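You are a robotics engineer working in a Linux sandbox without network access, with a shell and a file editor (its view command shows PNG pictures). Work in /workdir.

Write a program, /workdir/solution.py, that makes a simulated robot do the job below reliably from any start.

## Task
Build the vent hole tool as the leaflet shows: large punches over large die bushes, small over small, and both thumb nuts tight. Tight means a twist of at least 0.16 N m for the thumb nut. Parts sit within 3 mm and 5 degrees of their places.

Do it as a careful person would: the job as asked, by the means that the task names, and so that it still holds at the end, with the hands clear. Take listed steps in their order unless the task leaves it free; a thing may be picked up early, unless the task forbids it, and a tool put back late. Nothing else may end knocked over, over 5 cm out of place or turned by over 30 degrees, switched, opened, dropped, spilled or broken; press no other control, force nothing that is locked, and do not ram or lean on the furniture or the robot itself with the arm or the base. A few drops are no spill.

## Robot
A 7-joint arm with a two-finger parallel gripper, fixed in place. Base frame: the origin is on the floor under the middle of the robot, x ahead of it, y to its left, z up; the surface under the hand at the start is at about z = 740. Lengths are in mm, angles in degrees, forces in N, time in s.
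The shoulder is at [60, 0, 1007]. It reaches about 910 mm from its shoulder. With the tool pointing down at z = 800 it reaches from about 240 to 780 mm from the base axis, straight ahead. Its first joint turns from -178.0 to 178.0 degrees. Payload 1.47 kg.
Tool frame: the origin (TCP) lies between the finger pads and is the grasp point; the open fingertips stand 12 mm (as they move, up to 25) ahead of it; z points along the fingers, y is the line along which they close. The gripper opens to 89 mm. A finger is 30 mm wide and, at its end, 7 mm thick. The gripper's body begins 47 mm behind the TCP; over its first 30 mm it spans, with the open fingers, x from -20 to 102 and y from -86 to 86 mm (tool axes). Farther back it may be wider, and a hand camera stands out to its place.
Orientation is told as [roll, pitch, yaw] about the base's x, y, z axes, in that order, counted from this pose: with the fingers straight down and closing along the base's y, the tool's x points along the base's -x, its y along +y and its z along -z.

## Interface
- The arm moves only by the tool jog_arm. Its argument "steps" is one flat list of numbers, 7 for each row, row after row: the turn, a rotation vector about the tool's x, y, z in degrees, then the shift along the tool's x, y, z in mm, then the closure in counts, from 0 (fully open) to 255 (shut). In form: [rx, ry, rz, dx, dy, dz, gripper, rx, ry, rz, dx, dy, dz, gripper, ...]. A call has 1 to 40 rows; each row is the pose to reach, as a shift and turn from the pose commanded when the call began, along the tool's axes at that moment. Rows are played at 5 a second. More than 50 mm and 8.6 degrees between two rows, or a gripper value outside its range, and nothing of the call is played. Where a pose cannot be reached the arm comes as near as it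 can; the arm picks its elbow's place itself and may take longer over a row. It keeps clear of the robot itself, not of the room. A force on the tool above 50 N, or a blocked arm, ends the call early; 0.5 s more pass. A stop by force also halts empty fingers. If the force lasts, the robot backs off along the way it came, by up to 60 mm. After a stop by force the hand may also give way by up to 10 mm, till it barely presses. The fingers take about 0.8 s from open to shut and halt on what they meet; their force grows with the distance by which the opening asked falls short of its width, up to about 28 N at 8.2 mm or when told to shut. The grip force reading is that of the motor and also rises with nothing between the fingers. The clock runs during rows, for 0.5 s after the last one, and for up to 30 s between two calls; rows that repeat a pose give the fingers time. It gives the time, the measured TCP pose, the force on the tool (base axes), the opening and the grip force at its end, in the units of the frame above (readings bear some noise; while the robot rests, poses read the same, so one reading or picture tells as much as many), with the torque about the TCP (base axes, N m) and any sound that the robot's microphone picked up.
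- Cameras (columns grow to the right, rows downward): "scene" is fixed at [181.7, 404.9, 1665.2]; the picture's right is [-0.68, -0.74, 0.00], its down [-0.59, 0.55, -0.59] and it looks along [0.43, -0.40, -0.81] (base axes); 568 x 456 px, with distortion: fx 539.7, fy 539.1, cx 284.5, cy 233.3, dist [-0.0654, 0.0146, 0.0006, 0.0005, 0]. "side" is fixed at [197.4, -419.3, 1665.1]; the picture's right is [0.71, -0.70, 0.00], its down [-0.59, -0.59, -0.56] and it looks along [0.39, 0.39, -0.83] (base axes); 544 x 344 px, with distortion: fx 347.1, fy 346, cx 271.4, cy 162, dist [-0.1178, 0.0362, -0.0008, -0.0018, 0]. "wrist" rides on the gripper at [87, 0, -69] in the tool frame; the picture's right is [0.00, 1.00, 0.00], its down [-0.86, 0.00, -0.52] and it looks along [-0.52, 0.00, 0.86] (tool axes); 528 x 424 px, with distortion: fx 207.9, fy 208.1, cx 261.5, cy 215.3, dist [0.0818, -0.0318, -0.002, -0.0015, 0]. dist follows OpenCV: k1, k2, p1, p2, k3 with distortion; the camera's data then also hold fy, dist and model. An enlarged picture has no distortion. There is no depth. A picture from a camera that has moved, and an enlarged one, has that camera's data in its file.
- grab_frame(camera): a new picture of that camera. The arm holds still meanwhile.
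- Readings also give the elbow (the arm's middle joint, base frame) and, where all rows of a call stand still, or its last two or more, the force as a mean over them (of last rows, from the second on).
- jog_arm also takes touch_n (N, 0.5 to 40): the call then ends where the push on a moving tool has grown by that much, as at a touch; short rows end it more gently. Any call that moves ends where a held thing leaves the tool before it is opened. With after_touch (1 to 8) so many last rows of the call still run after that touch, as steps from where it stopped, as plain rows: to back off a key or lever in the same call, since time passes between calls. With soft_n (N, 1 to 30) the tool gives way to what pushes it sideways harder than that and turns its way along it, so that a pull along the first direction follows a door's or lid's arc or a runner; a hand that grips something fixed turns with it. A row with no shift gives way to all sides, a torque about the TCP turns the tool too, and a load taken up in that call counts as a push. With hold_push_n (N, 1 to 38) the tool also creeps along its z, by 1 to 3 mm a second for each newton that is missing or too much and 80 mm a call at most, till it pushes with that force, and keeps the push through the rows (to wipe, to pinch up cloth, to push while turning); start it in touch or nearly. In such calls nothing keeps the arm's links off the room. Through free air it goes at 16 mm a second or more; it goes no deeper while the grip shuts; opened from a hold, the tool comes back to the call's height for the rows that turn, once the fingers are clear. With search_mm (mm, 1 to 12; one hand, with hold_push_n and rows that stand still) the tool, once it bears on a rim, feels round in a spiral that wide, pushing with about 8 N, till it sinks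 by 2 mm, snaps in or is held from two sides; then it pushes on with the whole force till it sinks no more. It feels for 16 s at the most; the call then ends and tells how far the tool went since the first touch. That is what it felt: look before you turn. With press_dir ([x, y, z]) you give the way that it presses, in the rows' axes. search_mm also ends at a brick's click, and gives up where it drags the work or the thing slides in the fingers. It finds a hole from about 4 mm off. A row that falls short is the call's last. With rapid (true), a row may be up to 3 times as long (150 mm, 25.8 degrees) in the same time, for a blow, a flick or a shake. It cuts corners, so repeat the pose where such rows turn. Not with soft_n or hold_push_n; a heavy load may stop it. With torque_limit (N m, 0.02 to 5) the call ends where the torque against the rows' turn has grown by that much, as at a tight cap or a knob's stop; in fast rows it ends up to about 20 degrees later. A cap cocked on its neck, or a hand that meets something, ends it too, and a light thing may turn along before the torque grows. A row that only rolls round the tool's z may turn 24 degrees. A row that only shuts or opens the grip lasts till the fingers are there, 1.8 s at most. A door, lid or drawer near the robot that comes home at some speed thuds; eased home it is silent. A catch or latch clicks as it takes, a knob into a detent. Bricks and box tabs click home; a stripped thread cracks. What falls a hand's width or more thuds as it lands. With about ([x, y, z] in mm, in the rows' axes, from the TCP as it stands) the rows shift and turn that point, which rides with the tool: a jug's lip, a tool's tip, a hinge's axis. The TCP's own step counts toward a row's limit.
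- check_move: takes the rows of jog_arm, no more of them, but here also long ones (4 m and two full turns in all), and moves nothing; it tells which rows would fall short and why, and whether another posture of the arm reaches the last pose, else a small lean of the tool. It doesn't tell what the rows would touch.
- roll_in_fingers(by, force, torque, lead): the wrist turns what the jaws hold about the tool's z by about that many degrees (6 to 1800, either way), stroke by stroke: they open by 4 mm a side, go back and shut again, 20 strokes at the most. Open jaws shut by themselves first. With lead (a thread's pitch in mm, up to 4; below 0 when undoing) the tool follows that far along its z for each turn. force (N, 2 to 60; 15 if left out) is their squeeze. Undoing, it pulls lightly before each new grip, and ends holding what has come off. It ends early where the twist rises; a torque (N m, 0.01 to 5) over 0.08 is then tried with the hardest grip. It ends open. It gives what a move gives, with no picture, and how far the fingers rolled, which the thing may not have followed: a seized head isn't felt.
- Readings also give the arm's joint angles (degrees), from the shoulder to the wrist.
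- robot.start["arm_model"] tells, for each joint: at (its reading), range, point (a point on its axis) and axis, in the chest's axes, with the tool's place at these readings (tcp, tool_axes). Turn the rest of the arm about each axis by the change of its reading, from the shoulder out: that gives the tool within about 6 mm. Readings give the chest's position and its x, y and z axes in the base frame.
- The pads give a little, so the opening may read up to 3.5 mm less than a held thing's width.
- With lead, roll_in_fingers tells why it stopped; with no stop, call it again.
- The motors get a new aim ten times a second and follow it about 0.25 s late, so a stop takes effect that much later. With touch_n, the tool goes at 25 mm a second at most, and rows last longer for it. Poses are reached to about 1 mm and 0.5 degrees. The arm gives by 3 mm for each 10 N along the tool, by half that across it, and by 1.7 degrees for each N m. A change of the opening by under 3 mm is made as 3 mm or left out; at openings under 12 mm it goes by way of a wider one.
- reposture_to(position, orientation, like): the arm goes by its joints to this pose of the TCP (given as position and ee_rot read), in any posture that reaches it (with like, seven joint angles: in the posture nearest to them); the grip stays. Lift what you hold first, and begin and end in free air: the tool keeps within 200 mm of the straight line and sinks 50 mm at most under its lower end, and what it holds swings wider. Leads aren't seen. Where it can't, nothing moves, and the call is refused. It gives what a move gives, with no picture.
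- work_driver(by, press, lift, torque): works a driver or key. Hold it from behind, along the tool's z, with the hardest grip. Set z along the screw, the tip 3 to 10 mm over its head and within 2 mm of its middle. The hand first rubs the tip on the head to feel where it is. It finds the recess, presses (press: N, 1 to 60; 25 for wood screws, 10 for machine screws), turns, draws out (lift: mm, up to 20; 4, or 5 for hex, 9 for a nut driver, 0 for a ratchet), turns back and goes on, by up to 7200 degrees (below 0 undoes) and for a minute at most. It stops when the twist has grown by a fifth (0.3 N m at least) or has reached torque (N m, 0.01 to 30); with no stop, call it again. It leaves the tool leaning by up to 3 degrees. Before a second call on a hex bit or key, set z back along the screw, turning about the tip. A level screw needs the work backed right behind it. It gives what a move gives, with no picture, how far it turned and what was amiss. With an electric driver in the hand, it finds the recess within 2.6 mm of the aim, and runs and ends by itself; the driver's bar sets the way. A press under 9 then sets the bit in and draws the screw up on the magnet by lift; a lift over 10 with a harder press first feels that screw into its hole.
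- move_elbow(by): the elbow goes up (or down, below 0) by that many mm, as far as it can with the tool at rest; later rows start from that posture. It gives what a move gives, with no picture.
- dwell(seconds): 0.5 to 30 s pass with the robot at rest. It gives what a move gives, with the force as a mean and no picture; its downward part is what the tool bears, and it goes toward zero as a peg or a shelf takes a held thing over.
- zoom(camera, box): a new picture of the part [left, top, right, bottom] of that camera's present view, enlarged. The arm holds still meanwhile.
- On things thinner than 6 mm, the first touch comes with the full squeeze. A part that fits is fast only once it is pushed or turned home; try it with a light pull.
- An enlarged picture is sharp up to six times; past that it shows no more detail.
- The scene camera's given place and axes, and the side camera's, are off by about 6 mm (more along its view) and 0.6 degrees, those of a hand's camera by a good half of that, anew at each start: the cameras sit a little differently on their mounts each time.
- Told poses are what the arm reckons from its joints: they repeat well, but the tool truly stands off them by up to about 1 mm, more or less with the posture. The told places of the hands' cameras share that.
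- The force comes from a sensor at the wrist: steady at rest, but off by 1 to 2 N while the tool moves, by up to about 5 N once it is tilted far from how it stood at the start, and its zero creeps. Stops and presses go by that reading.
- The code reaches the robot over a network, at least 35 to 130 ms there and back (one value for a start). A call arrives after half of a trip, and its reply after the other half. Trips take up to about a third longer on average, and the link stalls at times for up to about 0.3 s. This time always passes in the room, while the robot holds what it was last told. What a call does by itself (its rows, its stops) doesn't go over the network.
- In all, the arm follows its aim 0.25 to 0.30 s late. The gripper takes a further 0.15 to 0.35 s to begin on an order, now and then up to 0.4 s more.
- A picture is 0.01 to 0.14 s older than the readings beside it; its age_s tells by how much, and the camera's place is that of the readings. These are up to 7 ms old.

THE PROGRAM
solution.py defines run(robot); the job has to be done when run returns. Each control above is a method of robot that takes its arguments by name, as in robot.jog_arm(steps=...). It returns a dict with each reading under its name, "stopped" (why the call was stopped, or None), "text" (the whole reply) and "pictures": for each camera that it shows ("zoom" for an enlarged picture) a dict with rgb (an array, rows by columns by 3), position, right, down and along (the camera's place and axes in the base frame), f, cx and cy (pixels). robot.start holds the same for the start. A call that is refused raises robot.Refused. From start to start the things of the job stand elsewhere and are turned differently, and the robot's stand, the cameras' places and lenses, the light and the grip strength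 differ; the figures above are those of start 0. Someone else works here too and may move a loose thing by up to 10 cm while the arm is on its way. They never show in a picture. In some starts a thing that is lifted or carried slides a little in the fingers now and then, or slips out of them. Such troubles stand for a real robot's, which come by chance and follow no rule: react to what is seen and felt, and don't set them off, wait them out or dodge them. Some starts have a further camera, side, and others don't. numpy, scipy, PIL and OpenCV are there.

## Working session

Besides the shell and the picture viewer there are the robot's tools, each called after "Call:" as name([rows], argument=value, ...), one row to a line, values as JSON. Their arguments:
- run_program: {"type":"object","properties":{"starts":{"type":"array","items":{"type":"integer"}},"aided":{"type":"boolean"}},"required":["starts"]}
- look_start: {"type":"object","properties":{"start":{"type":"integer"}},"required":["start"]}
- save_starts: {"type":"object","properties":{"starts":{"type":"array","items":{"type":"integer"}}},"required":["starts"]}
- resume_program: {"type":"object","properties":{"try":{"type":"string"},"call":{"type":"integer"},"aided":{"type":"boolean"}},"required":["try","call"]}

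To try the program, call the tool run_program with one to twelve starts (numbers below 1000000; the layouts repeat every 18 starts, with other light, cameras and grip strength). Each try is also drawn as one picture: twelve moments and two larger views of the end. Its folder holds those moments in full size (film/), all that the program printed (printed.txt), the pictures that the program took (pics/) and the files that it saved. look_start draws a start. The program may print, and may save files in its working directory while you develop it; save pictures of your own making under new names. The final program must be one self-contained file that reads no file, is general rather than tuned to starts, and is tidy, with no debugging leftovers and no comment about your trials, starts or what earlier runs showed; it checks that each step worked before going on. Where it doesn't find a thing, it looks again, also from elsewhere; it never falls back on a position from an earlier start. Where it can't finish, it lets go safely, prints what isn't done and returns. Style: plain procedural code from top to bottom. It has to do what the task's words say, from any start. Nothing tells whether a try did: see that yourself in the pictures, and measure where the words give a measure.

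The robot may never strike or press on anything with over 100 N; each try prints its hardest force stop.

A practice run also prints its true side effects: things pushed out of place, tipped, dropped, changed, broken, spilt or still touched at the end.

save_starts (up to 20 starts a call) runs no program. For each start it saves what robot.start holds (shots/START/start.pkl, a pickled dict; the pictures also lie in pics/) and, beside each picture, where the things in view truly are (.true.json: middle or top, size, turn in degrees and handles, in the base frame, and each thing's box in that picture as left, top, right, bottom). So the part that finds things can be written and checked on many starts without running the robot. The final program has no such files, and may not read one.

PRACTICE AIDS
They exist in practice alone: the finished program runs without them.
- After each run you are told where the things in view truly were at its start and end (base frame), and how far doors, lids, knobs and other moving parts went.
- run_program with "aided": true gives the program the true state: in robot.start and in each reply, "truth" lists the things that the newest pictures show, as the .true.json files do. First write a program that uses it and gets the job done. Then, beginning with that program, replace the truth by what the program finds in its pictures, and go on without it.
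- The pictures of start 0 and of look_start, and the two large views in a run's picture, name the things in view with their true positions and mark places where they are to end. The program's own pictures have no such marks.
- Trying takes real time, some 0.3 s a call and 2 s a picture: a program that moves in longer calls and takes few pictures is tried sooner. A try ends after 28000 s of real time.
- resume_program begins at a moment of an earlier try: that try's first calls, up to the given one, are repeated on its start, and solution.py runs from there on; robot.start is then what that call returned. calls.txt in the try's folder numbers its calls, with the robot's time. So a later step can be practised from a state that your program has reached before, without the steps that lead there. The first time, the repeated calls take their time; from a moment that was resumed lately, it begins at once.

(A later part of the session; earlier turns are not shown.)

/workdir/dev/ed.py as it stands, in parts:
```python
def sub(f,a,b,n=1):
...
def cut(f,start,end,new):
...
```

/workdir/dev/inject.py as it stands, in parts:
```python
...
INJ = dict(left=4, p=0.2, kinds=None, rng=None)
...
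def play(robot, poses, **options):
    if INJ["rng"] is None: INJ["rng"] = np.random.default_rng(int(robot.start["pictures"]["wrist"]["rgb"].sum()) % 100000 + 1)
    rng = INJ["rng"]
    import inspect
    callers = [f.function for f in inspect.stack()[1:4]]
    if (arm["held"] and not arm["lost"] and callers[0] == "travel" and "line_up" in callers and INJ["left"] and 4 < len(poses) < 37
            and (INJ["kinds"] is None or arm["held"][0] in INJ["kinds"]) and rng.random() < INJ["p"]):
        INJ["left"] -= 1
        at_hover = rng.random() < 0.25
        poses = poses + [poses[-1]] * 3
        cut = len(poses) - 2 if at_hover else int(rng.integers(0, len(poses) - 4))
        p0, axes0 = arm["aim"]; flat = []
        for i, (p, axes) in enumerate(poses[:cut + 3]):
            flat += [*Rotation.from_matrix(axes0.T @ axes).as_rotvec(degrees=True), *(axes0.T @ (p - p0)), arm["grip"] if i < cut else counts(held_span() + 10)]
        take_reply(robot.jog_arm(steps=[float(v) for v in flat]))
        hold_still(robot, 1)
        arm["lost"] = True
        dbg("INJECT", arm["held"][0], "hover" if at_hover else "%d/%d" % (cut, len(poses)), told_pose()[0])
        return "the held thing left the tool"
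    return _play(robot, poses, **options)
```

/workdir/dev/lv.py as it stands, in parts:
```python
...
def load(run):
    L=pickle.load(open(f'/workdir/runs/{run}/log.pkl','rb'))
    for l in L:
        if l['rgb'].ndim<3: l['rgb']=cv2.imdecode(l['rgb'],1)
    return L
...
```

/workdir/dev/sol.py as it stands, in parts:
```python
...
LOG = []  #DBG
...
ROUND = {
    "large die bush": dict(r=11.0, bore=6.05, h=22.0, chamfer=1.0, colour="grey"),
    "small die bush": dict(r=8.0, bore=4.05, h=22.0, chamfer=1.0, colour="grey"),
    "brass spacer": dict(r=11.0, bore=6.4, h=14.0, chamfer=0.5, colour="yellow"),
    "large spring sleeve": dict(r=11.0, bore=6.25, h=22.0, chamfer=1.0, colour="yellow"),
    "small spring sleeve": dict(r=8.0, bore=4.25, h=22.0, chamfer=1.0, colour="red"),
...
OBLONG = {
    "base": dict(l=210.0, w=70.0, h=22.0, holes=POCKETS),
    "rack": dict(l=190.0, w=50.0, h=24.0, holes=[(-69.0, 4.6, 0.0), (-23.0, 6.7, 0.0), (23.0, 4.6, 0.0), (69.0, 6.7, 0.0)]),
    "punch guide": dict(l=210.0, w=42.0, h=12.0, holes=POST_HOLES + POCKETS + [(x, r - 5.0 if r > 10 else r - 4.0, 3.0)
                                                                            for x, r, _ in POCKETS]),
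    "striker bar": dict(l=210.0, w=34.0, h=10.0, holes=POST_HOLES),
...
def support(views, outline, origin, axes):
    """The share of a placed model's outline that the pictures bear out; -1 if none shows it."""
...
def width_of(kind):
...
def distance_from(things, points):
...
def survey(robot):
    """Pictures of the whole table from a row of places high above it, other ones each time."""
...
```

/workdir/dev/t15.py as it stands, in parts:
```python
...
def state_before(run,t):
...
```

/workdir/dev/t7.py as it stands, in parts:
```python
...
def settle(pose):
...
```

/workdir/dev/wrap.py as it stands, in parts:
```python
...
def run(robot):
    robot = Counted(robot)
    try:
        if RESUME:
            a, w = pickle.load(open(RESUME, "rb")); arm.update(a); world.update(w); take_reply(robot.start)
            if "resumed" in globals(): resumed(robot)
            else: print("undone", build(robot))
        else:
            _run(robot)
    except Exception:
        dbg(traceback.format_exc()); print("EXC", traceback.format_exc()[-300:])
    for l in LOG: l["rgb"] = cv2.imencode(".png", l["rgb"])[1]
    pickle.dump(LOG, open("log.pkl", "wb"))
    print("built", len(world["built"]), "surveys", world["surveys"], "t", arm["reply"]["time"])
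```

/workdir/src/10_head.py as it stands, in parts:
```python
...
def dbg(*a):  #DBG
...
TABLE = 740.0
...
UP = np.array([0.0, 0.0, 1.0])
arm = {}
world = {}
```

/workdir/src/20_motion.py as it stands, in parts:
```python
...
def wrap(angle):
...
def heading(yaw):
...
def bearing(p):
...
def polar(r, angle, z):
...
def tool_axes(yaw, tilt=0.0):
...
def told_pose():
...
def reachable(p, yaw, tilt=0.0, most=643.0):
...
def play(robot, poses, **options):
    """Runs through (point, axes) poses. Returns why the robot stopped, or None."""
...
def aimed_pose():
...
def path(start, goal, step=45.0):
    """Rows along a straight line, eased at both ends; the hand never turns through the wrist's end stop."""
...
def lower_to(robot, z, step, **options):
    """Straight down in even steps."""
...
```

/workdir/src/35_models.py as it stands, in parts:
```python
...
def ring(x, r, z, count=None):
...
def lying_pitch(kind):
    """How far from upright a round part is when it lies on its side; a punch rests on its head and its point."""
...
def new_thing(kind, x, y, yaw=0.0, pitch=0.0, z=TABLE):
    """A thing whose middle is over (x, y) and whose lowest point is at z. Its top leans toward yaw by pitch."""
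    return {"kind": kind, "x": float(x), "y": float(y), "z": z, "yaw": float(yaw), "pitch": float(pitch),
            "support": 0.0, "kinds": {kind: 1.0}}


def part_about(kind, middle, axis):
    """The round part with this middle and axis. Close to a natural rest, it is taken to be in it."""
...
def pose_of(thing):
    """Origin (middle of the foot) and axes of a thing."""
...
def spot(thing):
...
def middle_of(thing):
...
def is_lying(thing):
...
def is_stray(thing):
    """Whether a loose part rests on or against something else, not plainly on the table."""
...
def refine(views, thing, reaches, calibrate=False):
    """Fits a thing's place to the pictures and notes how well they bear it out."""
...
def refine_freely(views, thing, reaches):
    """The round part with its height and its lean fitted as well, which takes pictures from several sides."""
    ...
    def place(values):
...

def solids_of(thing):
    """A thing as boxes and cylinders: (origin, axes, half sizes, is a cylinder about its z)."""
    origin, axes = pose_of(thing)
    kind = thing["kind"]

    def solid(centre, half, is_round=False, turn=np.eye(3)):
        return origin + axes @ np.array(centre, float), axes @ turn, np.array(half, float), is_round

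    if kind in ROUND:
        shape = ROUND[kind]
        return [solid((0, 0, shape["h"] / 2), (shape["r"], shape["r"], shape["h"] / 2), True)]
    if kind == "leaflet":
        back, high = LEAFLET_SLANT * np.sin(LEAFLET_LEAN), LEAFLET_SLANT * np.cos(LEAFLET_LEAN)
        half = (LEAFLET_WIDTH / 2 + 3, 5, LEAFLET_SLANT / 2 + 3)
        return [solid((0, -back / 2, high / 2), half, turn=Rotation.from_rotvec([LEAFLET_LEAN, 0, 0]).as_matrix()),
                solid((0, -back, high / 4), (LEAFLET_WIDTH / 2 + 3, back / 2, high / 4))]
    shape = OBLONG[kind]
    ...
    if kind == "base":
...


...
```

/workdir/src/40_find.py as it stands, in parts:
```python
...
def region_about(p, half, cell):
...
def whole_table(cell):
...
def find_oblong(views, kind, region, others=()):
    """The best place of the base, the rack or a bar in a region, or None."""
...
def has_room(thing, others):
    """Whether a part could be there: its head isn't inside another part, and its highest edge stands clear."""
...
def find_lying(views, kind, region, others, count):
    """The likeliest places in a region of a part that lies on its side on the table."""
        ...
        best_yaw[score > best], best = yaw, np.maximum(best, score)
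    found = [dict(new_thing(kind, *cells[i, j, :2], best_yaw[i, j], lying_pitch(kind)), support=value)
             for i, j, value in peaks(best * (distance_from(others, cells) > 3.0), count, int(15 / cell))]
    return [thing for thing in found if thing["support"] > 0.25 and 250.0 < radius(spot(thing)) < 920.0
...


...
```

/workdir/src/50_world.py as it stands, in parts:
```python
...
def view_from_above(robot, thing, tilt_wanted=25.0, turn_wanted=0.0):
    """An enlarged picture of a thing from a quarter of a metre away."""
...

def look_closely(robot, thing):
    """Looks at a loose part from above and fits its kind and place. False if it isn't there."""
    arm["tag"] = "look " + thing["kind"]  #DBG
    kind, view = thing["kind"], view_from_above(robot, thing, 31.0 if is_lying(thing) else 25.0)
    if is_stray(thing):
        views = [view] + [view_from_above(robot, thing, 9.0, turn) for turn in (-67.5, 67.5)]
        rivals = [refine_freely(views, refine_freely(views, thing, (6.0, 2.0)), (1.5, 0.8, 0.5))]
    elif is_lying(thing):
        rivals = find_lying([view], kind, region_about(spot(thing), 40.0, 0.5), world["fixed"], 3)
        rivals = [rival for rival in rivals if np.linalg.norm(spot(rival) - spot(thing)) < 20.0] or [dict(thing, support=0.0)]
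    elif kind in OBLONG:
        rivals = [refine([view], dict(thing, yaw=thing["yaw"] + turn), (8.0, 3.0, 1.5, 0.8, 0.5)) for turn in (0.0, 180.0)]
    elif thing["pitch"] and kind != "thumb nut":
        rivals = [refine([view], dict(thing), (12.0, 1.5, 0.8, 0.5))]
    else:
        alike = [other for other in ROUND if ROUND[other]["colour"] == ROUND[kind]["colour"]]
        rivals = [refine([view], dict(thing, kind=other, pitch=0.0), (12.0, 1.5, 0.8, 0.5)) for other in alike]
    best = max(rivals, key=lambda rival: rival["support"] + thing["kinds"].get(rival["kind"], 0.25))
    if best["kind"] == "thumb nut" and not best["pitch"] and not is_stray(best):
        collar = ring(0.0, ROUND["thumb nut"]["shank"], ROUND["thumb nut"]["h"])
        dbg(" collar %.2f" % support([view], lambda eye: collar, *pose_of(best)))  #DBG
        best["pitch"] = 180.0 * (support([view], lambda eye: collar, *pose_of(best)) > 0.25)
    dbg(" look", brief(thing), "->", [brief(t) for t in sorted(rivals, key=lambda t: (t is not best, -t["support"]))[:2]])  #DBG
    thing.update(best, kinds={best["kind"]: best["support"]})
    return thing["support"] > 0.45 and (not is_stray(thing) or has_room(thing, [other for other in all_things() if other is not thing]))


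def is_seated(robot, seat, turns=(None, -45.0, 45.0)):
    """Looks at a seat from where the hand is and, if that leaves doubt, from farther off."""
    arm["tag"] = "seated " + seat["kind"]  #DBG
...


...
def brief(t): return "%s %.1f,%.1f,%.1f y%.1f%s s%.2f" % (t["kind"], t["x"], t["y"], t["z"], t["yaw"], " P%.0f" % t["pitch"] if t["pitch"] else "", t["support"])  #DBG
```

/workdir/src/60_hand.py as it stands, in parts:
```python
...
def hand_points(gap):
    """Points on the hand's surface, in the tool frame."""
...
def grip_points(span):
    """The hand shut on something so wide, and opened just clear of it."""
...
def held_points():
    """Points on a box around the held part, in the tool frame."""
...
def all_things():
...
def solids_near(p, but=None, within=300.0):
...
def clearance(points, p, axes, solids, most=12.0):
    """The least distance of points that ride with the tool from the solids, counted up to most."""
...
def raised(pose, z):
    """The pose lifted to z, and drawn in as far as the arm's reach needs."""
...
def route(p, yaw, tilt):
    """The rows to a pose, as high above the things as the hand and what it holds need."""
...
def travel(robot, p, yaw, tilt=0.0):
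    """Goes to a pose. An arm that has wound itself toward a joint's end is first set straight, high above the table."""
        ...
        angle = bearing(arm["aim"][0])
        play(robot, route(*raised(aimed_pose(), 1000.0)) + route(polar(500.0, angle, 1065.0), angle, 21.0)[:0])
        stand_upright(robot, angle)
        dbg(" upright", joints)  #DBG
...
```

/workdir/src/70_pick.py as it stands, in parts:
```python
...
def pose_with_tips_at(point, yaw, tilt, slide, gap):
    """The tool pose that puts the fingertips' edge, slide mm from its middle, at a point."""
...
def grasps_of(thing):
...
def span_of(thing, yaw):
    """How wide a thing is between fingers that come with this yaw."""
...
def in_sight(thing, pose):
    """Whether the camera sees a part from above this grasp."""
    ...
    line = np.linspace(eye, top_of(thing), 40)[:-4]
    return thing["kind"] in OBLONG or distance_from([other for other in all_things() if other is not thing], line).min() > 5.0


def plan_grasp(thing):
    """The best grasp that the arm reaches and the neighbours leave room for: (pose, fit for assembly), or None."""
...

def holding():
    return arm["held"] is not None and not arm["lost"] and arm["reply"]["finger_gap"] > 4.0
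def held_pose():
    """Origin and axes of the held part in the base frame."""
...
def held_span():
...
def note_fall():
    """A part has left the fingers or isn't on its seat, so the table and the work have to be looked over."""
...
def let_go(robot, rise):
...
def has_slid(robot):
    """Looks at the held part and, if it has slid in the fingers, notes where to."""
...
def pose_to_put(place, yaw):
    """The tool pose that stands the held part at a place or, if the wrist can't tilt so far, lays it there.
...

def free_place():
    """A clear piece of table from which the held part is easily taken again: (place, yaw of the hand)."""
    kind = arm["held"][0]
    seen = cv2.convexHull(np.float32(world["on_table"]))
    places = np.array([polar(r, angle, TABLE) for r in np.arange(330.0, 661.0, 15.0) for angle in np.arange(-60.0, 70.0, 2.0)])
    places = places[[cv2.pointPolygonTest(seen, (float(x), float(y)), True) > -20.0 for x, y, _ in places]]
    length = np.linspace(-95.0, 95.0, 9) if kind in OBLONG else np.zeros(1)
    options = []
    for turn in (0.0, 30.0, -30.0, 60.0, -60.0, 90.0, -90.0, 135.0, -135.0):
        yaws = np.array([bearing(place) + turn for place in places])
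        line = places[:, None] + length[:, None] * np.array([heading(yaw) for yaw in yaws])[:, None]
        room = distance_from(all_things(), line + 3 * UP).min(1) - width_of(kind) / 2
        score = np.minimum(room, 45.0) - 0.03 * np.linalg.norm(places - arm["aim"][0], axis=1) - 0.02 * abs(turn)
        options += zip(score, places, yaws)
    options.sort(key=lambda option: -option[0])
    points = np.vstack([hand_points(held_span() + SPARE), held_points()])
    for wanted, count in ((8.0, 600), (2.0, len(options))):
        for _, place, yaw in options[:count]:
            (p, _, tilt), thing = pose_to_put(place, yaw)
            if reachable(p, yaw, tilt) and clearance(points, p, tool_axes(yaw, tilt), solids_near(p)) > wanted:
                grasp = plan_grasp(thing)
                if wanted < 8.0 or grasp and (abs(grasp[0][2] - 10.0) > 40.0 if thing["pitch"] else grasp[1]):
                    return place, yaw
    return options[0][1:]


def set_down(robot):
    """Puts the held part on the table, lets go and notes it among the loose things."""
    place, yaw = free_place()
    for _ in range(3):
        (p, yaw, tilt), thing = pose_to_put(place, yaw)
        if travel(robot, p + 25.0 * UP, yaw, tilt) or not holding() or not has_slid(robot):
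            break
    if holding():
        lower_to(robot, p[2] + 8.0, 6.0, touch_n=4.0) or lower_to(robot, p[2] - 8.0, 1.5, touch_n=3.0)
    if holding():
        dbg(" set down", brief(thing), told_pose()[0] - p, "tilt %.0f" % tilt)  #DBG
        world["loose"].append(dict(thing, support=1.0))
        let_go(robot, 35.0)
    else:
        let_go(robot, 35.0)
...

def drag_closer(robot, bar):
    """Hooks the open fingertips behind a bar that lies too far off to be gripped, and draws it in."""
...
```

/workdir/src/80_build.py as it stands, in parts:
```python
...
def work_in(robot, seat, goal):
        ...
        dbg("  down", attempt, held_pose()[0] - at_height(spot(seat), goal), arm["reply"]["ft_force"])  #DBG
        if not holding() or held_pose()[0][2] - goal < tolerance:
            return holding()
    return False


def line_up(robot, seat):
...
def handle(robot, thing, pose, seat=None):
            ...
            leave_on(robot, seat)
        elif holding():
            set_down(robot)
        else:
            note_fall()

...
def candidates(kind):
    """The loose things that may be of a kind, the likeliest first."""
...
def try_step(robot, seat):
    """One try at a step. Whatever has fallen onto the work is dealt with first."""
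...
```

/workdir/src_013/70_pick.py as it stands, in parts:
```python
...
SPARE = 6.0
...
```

```bash
cd /workdir && cat > /tmp/e2.py <<'E'
import sys; sys.path.insert(0,'dev')
from ed import *
sub('60_hand.py','''        play(robot, route(*raised(aimed_pose(), 1000.0)) + route(polar(500.0, angle, 1065.0), angle, 21.0)[:0])
''','''        play(robot, route(*raised(aimed_pose(), 950.0)))
        play(robot, route(polar(500.0, angle, 1065.0), angle, 21.0))
''')
# lying rivals
sub('40_find.py','''    found = [dict(new_thing(kind, *cells[i, j, :2], best_yaw[i, j], lying_pitch(kind)), support=value)
''','''    found = [dict(new_thing(kind, *cells[i, j, :2], best_yaw[i, j], lying_pitch(kind)), support=value, kinds={})
''')
cut('50_world.py','def look_closely(','def is_seated(','''def look_closely(robot, thing):
    """Looks at a loose part from above and fits its kind and place. False if it isn't there."""
    arm["tag"] = "look " + thing["kind"]  #DBG
    kind, view = thing["kind"], view_from_above(robot, thing, 31.0 if is_lying(thing) else 25.0)
    alike = [other for other in ROUND if kind in ROUND and ROUND[other]["colour"] == ROUND[kind]["colour"]]
    if is_stray(thing):
        rivals = [settle([view] + [view_from_above(robot, thing, 9.0, turn) for turn in (-67.5, 67.5)], thing)]
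    elif is_lying(thing):
        rivals = [rival for other in alike for rival in find_lying([view], other, region_about(spot(thing), 40.0, 0.5), world["fixed"], 3)
                  if np.linalg.norm(spot(rival) - spot(thing)) < 20.0] or [dict(thing, support=0.0)]
    elif kind in OBLONG:
        rivals = [refine([view], dict(thing, yaw=thing["yaw"] + turn), (8.0, 3.0, 1.5, 0.8, 0.5)) for turn in (0.0, 180.0)]
    elif thing["pitch"] and kind != "thumb nut":
        rivals = [refine([view], dict(thing), (12.0, 1.5, 0.8, 0.5))]
    else:
        rivals = [refine([view], dict(thing, kind=other, pitch=0.0), (12.0, 1.5, 0.8, 0.5)) for other in alike]
    best = max(rivals, key=lambda rival: rival["support"] + thing["kinds"].get(rival["kind"], 0.25))
    if best["kind"] == "thumb nut" and not best["pitch"] and not is_stray(best):
        collar = ring(0.0, ROUND["thumb nut"]["shank"], ROUND["thumb nut"]["h"])
        dbg(" collar %.2f" % support([view], lambda eye: collar, *pose_of(best)))  #DBG
        best["pitch"] = 180.0 * (support([view], lambda eye: collar, *pose_of(best)) > 0.25)
    dbg(" look", brief(thing), "->", [brief(t) for t in sorted(rivals, key=lambda t: (t is not best, -t["support"]))[:2]])  #DBG
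    thing.update(best, kinds={best["kind"]: best["support"]})
    if is_stray(thing):
        return thing["support"] > 0.45 and has_room(thing, [other for other in all_things() if other is not thing])
    return thing["support"] > (0.5 if is_lying(thing) else 0.45)


''')
sub('35_models.py','''def solids_of(thing):''','''def settle(views, thing):
    """The best of the free fits that begin at a thing's pose and at poses around it."""
    best = refine_freely(views, refine_freely(views, thing, (6.0, 2.0)), (1.5, 0.8, 0.5))
    for _ in range(2):
        middle, axes = middle_of(best), pose_of(best)[1]
        guesses = [part_about(best["kind"], middle + shift * axes[:, 2], axes @ (UP + 0.4 * heading(angle)) / np.hypot(1.0, 0.4))
                   for shift in (-3.0, 0.0, 3.0) for angle in (0.0, 90.0, 180.0, 270.0)]
        fits = [refine_freely(views, refine_freely(views, guess, (3.0, 2.0)), (1.5, 0.8, 0.5)) for guess in guesses]
        best = max([best] + fits, key=lambda fit: fit["support"])
    return best


def solids_of(thing):''')
E
python3 /tmp/e2.py; python3 - <<'E'
import re
s=open('/workdir/dev/lv.py').read()
s=s.replace("""    L=pickle.load(open(f'/workdir/runs/{run}/log.pkl','rb'))
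""","""    f=open(f'/workdir/runs/{run}/log.pkl','rb'); L=[]
    while True:
        try: o=pickle.load(f)
        except Exception: break
        L+=o if isinstance(o,list) else [o]
""")
open('/workdir/dev/lv.py','w').write(s)
s=open('/workdir/dev/wrap.py').read()
s=s.replace("""    for l in LOG: l["rgb"] = cv2.imencode(".png", l["rgb"])[1]
    pickle.dump(LOG, open("log.pkl", "wb"))
""","")
s=s.replace('''print("built",''','''import resource; print("mem", resource.getrusage(resource.RUSAGE_SELF).ru_maxrss // 1000, "built",''')
open('/workdir/dev/wrap.py','w').write(s)
E
python3 build.py; cd dev; cat > t20.py <<'E'
# settle on all logged stray looks
from t17 import *
import re
for run in sys.argv[1:]:
    L=load(run)
    for line in open(f'../runs/{run}/dbg.txt'):
        m=re.match(r'\s*([\d.]+)  look ([a-z ]+) ([-\d.]+),([-\d.]+),([-\d.]+) y([-\d.]+)(?: P(\d+))? s([-\d.]+) -> \[\'(.*?)\'',line)
        if m and float(m[5])!=740.0:
            t=float(m[1]); state_before(run,t)
            V=[l for l in L if l['time']<=t+0.01 and l['tag'].startswith('look')][-3:]
            th=new_thing(m[2],float(m[3]),float(m[4]),float(m[6]),float(m[7] or 0),float(m[5]))
            t0=time.time(); f=settle(V,th); print(run,t,m[9],'=>',brief(f)[len(m[2]):],has_room(f,world['fixed']+world['built']),'%.1fs'%(time.time()-t0))
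E
python3 t20.py 016_start29 016_start21 016_start34 016_start9 | awk 'NR%2==1 || NR>60' | cut -c1-170 | head -70
```

```text
016_start29 183.9 small die bush 613.4,-4.3,757.0 y-57.9 P66 s0.52 =>  613.4,-4.3,757.0 y-57.9 P66 s0.53 True 2.4s
016_start29 388.4 large die bush 574.5,382.0,745.5 y-158.6 P90 s0.32 =>  577.3,385.4,747.6 y29.8 P69 s0.56 True 1.5s
016_start29 471.4 large die bush 574.4,383.0,746.7 y-159.4 P82 s0.29 =>  577.5,385.2,746.9 y30.7 P68 s0.54 True 1.5s
016_start29 638.5 large die bush 830.2,-146.7,745.5 y-0.2 P90 s-0.03 =>  826.2,-140.1,740.0 y-0.3 P90 s0.22 True 1.3s
016_start29 691.9 large die bush 850.0,276.2,801.8 y-93.3 P64 s0.15 =>  850.0,272.1,767.1 y-93.6 P90 s0.26 True 2.0s
016_start29 862.9 large die bush 599.5,56.4,764.9 y143.9 P10 s0.24 =>  599.6,56.4,765.0 y145.7 P10 s0.24 True 3.4s
016_start29 894.3 small die bush 598.7,57.1,762.6 y117.5 s0.72 =>  598.7,57.1,762.6 y129.0 s0.71 True 2.4s
016_start29 950.7 large die bush 574.2,382.1,743.9 y-160.5 P79 s0.33 =>  574.2,381.9,740.0 y38.5 P90 s0.45 True 1.4s
016_start29 981.6 small die bush 598.8,57.2,763.1 y57.3 s0.70 =>  598.8,57.2,763.1 y66.0 s0.70 True 3.0s
016_start29 1153.0 large die bush 812.6,-157.6,777.8 y81.0 P45 s0.06 =>  807.9,-156.6,772.3 y117.2 P75 s0.15 True 2.1s
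016_start29 1202.3 large die bush 844.5,283.8,748.1 y-96.9 P69 s0.10 =>  839.2,285.1,788.4 y104.9 P90 s0.27 True 1.7s
016_start29 1476.1 large die bush 573.5,382.6,747.4 y-160.4 P90 s0.33 =>  577.1,385.4,747.3 y29.8 P69 s0.60 True 1.5s
016_start29 1609.4 large die bush 844.5,-155.1,742.3 y92.8 P59 s0.11 =>  846.3,-152.9,721.0 y83.4 P51 s0.16 False 1.2s
016_start29 1646.1 large die bush 579.4,385.0,740.0 y-65.8 P90 s0.27 =>  580.4,384.8,740.0 y-62.3 P90 s0.31 True 1.5s
016_start29 1758.3 large die bush 666.1,54.1,724.4 y101.2 P8 s0.31 =>  666.0,54.2,724.9 y92.2 P8 s0.31 False 1.6s
016_start29 1814.8 large die bush 579.2,385.6,743.3 y-64.1 P90 s0.30 =>  578.8,385.7,744.1 y120.5 P82 s0.31 True 1.5s
016_start29 1957.3 large die bush 846.4,277.6,786.4 y-92.7 P62 s0.13 =>  847.5,272.8,740.0 y-95.2 P90 s0.24 True 1.5s
016_start29 2103.3 large die bush 574.2,383.1,745.7 y-154.1 P81 s0.36 =>  577.5,385.7,747.1 y29.4 P69 s0.65 True 1.1s
016_start29 2212.7 large die bush 665.5,54.9,725.8 y108.0 P8 s0.35 =>  664.1,53.2,721.4 y60.8 P9 s0.40 False 1.7s
016_start29 2282.6 large die bush 849.7,263.5,708.4 y89.8 P90 s0.12 =>  850.1,258.9,762.7 y-90.0 P82 s0.45 True 1.4s
016_start29 2559.1 large die bush 574.8,383.2,748.1 y-157.2 P90 s0.31 =>  577.3,385.3,747.8 y29.3 P68 s0.58 True 1.5s
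016_start29 2585.4 large die bush 840.5,279.6,822.4 y-106.3 P71 s0.03 =>  823.1,284.1,709.5 y104.8 P90 s0.24 False 1.7s
016_start29 2727.7 large die bush 847.4,276.4,776.7 y-92.9 P65 s0.14 =>  847.0,263.1,690.9 y90.4 P90 s0.31 False 1.6s
016_start29 2856.0 large die bush 824.8,-142.9,747.7 y78.5 P48 s0.02 =>  824.3,-136.6,718.2 y179.9 P90 s0.23 False 1.5s
016_start21 313.7 small die bush 669.2,-316.9,742.1 y63.0 P28 s0.18 =>  664.8,-315.0,745.2 y3.5 P26 s0.23 True 1.5s
016_start21 358.1 small die bush 542.2,70.0,805.3 y95.9 P51 s0.04 =>  545.8,68.1,813.1 y83.8 P63 s0.17 True 2.2s
016_start21 1005.6 small die bush 565.4,-51.2,744.1 y171.8 P26 s0.32 =>  560.9,-52.5,736.6 y103.9 P10 s0.33 False 1.4s
016_start21 1051.1 large die bush 579.4,1.2,761.7 y57.6 s0.76 =>  579.4,1.3,761.7 y37.0 s0.75 True 2.6s
016_start21 1201.5 small die bush 559.6,-12.9,752.5 y85.0 P37 s0.27 =>  558.4,-12.9,752.7 y96.4 P21 s0.41 True 2.5s
016_start21 1285.7 large die bush 579.5,1.4,761.3 y162.8 s0.74 =>  579.5,1.4,761.3 y162.9 s0.74 True 2.8s
016_start21 1455.8 small die bush 559.3,-16.9,755.6 y100.2 P51 s0.30 =>  558.3,-13.0,752.7 y98.3 P24 s0.43 True 2.6s
016_start21 1506.4 small die bush 559.0,-16.8,754.6 y99.3 P47 s0.28 =>  557.7,-13.5,752.0 y93.2 P24 s0.41 True 2.8s
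016_start21 1539.7 large die bush 579.8,1.1,760.8 y-160.3 s0.65 =>  579.8,1.1,760.8 y179.9 s0.65 True 2.9s
016_start21 1672.9 large die bush 579.6,1.5,761.9 y60.4 s0.71 =>  579.6,1.5,761.9 y62.6 s0.72 True 2.9s
016_start21 1733.4 small die bush 558.5,-16.3,755.0 y98.3 P49 s0.31 =>  557.5,-13.2,751.1 y92.3 P26 s0.43 True 2.7s
016_start21 1767.3 large die bush 579.5,1.4,761.1 y30.6 s0.78 =>  579.5,1.4,761.1 y28.9 s0.78 True 2.6s
016_start21 1890.1 large die bush 579.7,1.5,761.6 y171.0 s0.70 =>  579.7,1.4,761.6 y160.4 s0.69 True 2.5s
016_start21 1912.0 small die bush 559.7,-16.7,754.8 y103.8 P53 s0.31 =>  557.7,-13.3,751.1 y91.8 P27 s0.44 True 2.7sTraceback (most recent call last):
  File "/workdir/dev/t20.py", line 9, in <module>
    t=float(m[1]); state_before(run,t)
                   ~~~~~~~~~~~~^^^^^^^
  File "/workdir/dev/t15.py", line 10, in state_before
    a,w=best; arm.update(a); world.update(w)
    ^^^
TypeError: cannot unpack non-iterable NoneType object
```

```bash
cd /workdir && cat > /tmp/e3.py <<'E'
import sys; sys.path.insert(0,'dev')
from ed import *
sub('50_world.py','''        rivals = [settle([view] + [view_from_above(robot, thing, 9.0, turn) for turn in (-67.5, 67.5)], thing)]
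''','''        views = [view] + [view_from_above(robot, thing, 9.0, turn) for turn in (-67.5, 67.5)]
        rivals = [settle(views, part_about(other, middle_of(thing), pose_of(thing)[1][:, 2])) for other in alike]
''')
sub('50_world.py','''    if is_stray(thing):
        return thing["support"] > 0.45 and has_room(thing, [other for other in all_things() if other is not thing])
    return thing["support"] > (0.5 if is_lying(thing) else 0.45)
''','''    return thing["support"] > 0.48 and (not is_stray(thing) or has_room(thing, [other for other in all_things() if other is not thing]))
''')
sub('35_models.py','''"support": 0.0, "kinds": {kind: 1.0}}''','''"support": 0.0, "kinds": {}}''')
sub('40_find.py',', support=value, kinds={})',', support=value)')
E
python3 /tmp/e3.py; grep -n "kinds" src/*.py | cut -c1-200
```

```text
src/35_models.py:127:            "support": 0.0, "kinds": {}}
src/40_find.py:137:            thing["kinds"] = {}
src/40_find.py:140:            other["kinds"].setdefault(thing["kind"], thing["support"])
src/50_world.py:76:    best = max(rivals, key=lambda rival: rival["support"] + thing["kinds"].get(rival["kind"], 0.25))
src/50_world.py:82:    thing.update(best, kinds={best["kind"]: best["support"]})
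src/50_world.py:111:    places = [dict(thing) for thing in doubtful if kind in thing["kinds"]] + find_lying(views, kind, whole_table(1.5), all_things(), 12)
src/80_build.py:150:    likely = [thing for thing in world["loose"] if thing["kinds"].get(kind, 0.0) > max(thing["kinds"].values()) - 0.15]
```

```bash
cd /workdir && cat > /tmp/e4.py <<'E'
import sys; sys.path.insert(0,'dev')
from ed import *
sub('40_find.py','''            thing["kinds"] = {}
''','')
sub('80_build.py','''    likely = [thing for thing in world["loose"] if thing["kinds"].get(kind, 0.0) > max(thing["kinds"].values()) - 0.15]
''','''    likely = [thing for thing in world["loose"] if thing["kind"] == kind or thing["kinds"].get(kind, 0.0) > thing["support"] - 0.15]
''')
# plan_grasp gives its score
cut('70_pick.py','def plan_grasp(','def holding(','''def plan_grasp(thing, least=-np.inf):
    """The best grasp that the arm reaches and the neighbours leave room for: (pose, fit for assembly), or None.

    A grasp scores the room around the hand, up to 6 mm, less its cost; it has to score more than least.
    """
    solids = solids_near(spot(thing), thing)
    best = None
    for cost, final, point, yaw, tilt, slide in sorted(grasps_of(thing), key=lambda option: option[0]):
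        if 6.0 - cost <= least:
            break
        pose = pose_with_tips_at(point, yaw, tilt, slide, span_of(thing, yaw))
        if reachable(*pose) and reachable(pose[0] + 40 * UP, yaw, tilt):
            room = clearance(grip_points(span_of(thing, yaw)), pose[0], tool_axes(yaw, tilt), solids, 6.0)
            if room > 1.5 and room - cost > least:
                score = room - cost - 2.5 * (not in_sight(thing, pose))
                if score > least:
                    best, least = (pose, final and not is_stray(thing)), score
                    arm["why"] = "room %.1f cost %.1f turn %.0f tilt %.0f slide %.0f z %.1f %s" % (room, cost, wrap(yaw - bearing(pose[0])), tilt, slide, point[2] - TABLE, final)  #DBG
    return best


''')
sub('70_pick.py','''    return thing["kind"] in OBLONG or distance_from(''','''    return thing["kind"] in OBLONG or thing["pitch"] > 0 or distance_from(''')
cut('70_pick.py','def free_place(','def drag_closer(','''def free_place():
    """A new, clear piece of table from which the held part is easily taken again: (place, yaw of the hand)."""
    kind = arm["held"][0]
    seen = cv2.convexHull(np.float32(world["on_table"]))
    places = np.array([polar(r, angle, TABLE) for r in np.arange(330.0, 661.0, 15.0) for angle in np.arange(-60.0, 70.0, 2.0)])
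    places = places[[cv2.pointPolygonTest(seen, (float(x), float(y)), True) > -20.0 for x, y, _ in places]]
    away = np.linalg.norm((places - held_pose()[0])[:, :2], axis=1)
    length = np.linspace(-95.0, 95.0, 9) if kind in OBLONG else np.zeros(1)
    options = []
    for turn in (0.0, 30.0, -30.0, 60.0, -60.0, 90.0, -90.0, 135.0, -135.0):
        yaws = np.array([bearing(place) + turn for place in places])
        line = places[:, None] + length[:, None] * np.array([heading(yaw) for yaw in yaws])[:, None]
        room = distance_from(all_things(), line + 3 * UP).min(1) - width_of(kind) / 2
        options += zip(np.minimum(room, 45.0) - 0.03 * away - 20.0 * (away < 30.0) - 0.02 * abs(turn), places, yaws)
    options.sort(key=lambda option: -option[0])
    points = np.vstack([hand_points(held_span() + SPARE), held_points()])
    for wanted, count in ((8.0, 600), (2.0, len(options))):
        for _, place, yaw in options[:count]:
            (p, _, tilt), thing = pose_to_put(place, yaw)
            if (reachable(p, yaw, tilt) and clearance(points, p, tool_axes(yaw, tilt), solids_near(p)) > wanted
                    and (wanted < 8.0 or plan_grasp(thing, 3.0))):
                return place, yaw
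    return options[0][1:]


def lower_onto(robot, place, yaw):
    """Takes the held part to a place on the table. Returns the thing as it rests there, or None if it hasn't arrived."""
    for _ in range(3):
        (p, yaw, tilt), thing = pose_to_put(place, yaw)
        if travel(robot, p + 25.0 * UP, yaw, tilt) or not holding():
            return None
        if not has_slid(robot):
            break
    stop = lower_to(robot, p[2] + 8.0, 6.0, touch_n=4.0) or lower_to(robot, p[2] - 12.0, 1.5, touch_n=3.0)
    dbg(" set down", brief(thing), told_pose()[0] - p, "tilt %.0f" % tilt)  #DBG
    return thing if holding() and stop != "out of reach" else None


def set_down(robot):
    """Puts the held part on the table, lets go and notes it among the loose things."""
    thing = None
    for _ in range(3):
        if holding() and not thing:
            thing = lower_onto(robot, *free_place())
    let_go(robot, 35.0)
    if thing:
        world["loose"].append(dict(thing, support=1.0, kinds={thing["kind"]: 0.4}))
    else:
        note_fall()


''')
sub('80_build.py','''        if not holding() or held_pose()[0][2] - goal < tolerance:
            return holding()
''','''        if not holding() or held_pose()[0][2] - goal < tolerance:
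            return holding()
        if attempt and held_pose()[0][2] > entry + 4.0:
            break
''')
sub('80_build.py','''        elif holding():
            set_down(robot)
''','''        elif holding():
            set_down(robot)
            world["known"] = world["known"] and not seat
''')
E
python3 /tmp/e4.py; cat > dev/e_bars.py <<'E'
# drop each bar somewhere on its way and take pictures
def build(robot):
    INJ.update(p=1.0, left=2)
    for kind in ("punch guide", "striker bar")[::1 if INJ_ORDER(robot) else -1]:
        seat = [s for s in world["seats"] if s["kind"] == kind][0]
        left = INJ["left"]
        for k in range(4):
            if INJ["left"] == left and world["known"] and candidates(kind): try_step(robot, seat)
        if INJ["left"] < left:
            dbg("DROPPED", kind, "call", robot.count)
            views = survey(robot)
            arm["tag"] = "near " + kind
            area = new_thing("base", *world["falls"][-1][:2])
            [view_from_above(robot, area, tilt, turn) for tilt, turn in ((33.0, 0.0), (9.0, -67.5), (9.0, 67.5))]
            pickle.dump((arm, world), open("state%04d.pkl" % robot.count, "wb"))
            thing = find_oblong(views, kind, whole_table(3.0), all_things())
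            dbg("FOUND", thing and brief(thing))
            if thing: world["loose"].append(thing)
            elif np.linalg.norm((world["falls"][-1] - spot(world["base"]))[:2]) < 150: break
            world["known"] = True
    return []
def INJ_ORDER(robot): return int(robot.start["pictures"]["wrist"]["rgb"].sum()) % 2
E
sed -i 's/at_hover = rng.random() < 0.25/at_hover = rng.random() < INJ.get("hover", 0.15)/' dev/inject.py
python3 build.py dev/wrap.py dev/inject.py dev/e_bars.py
```

```text
(no output)
```

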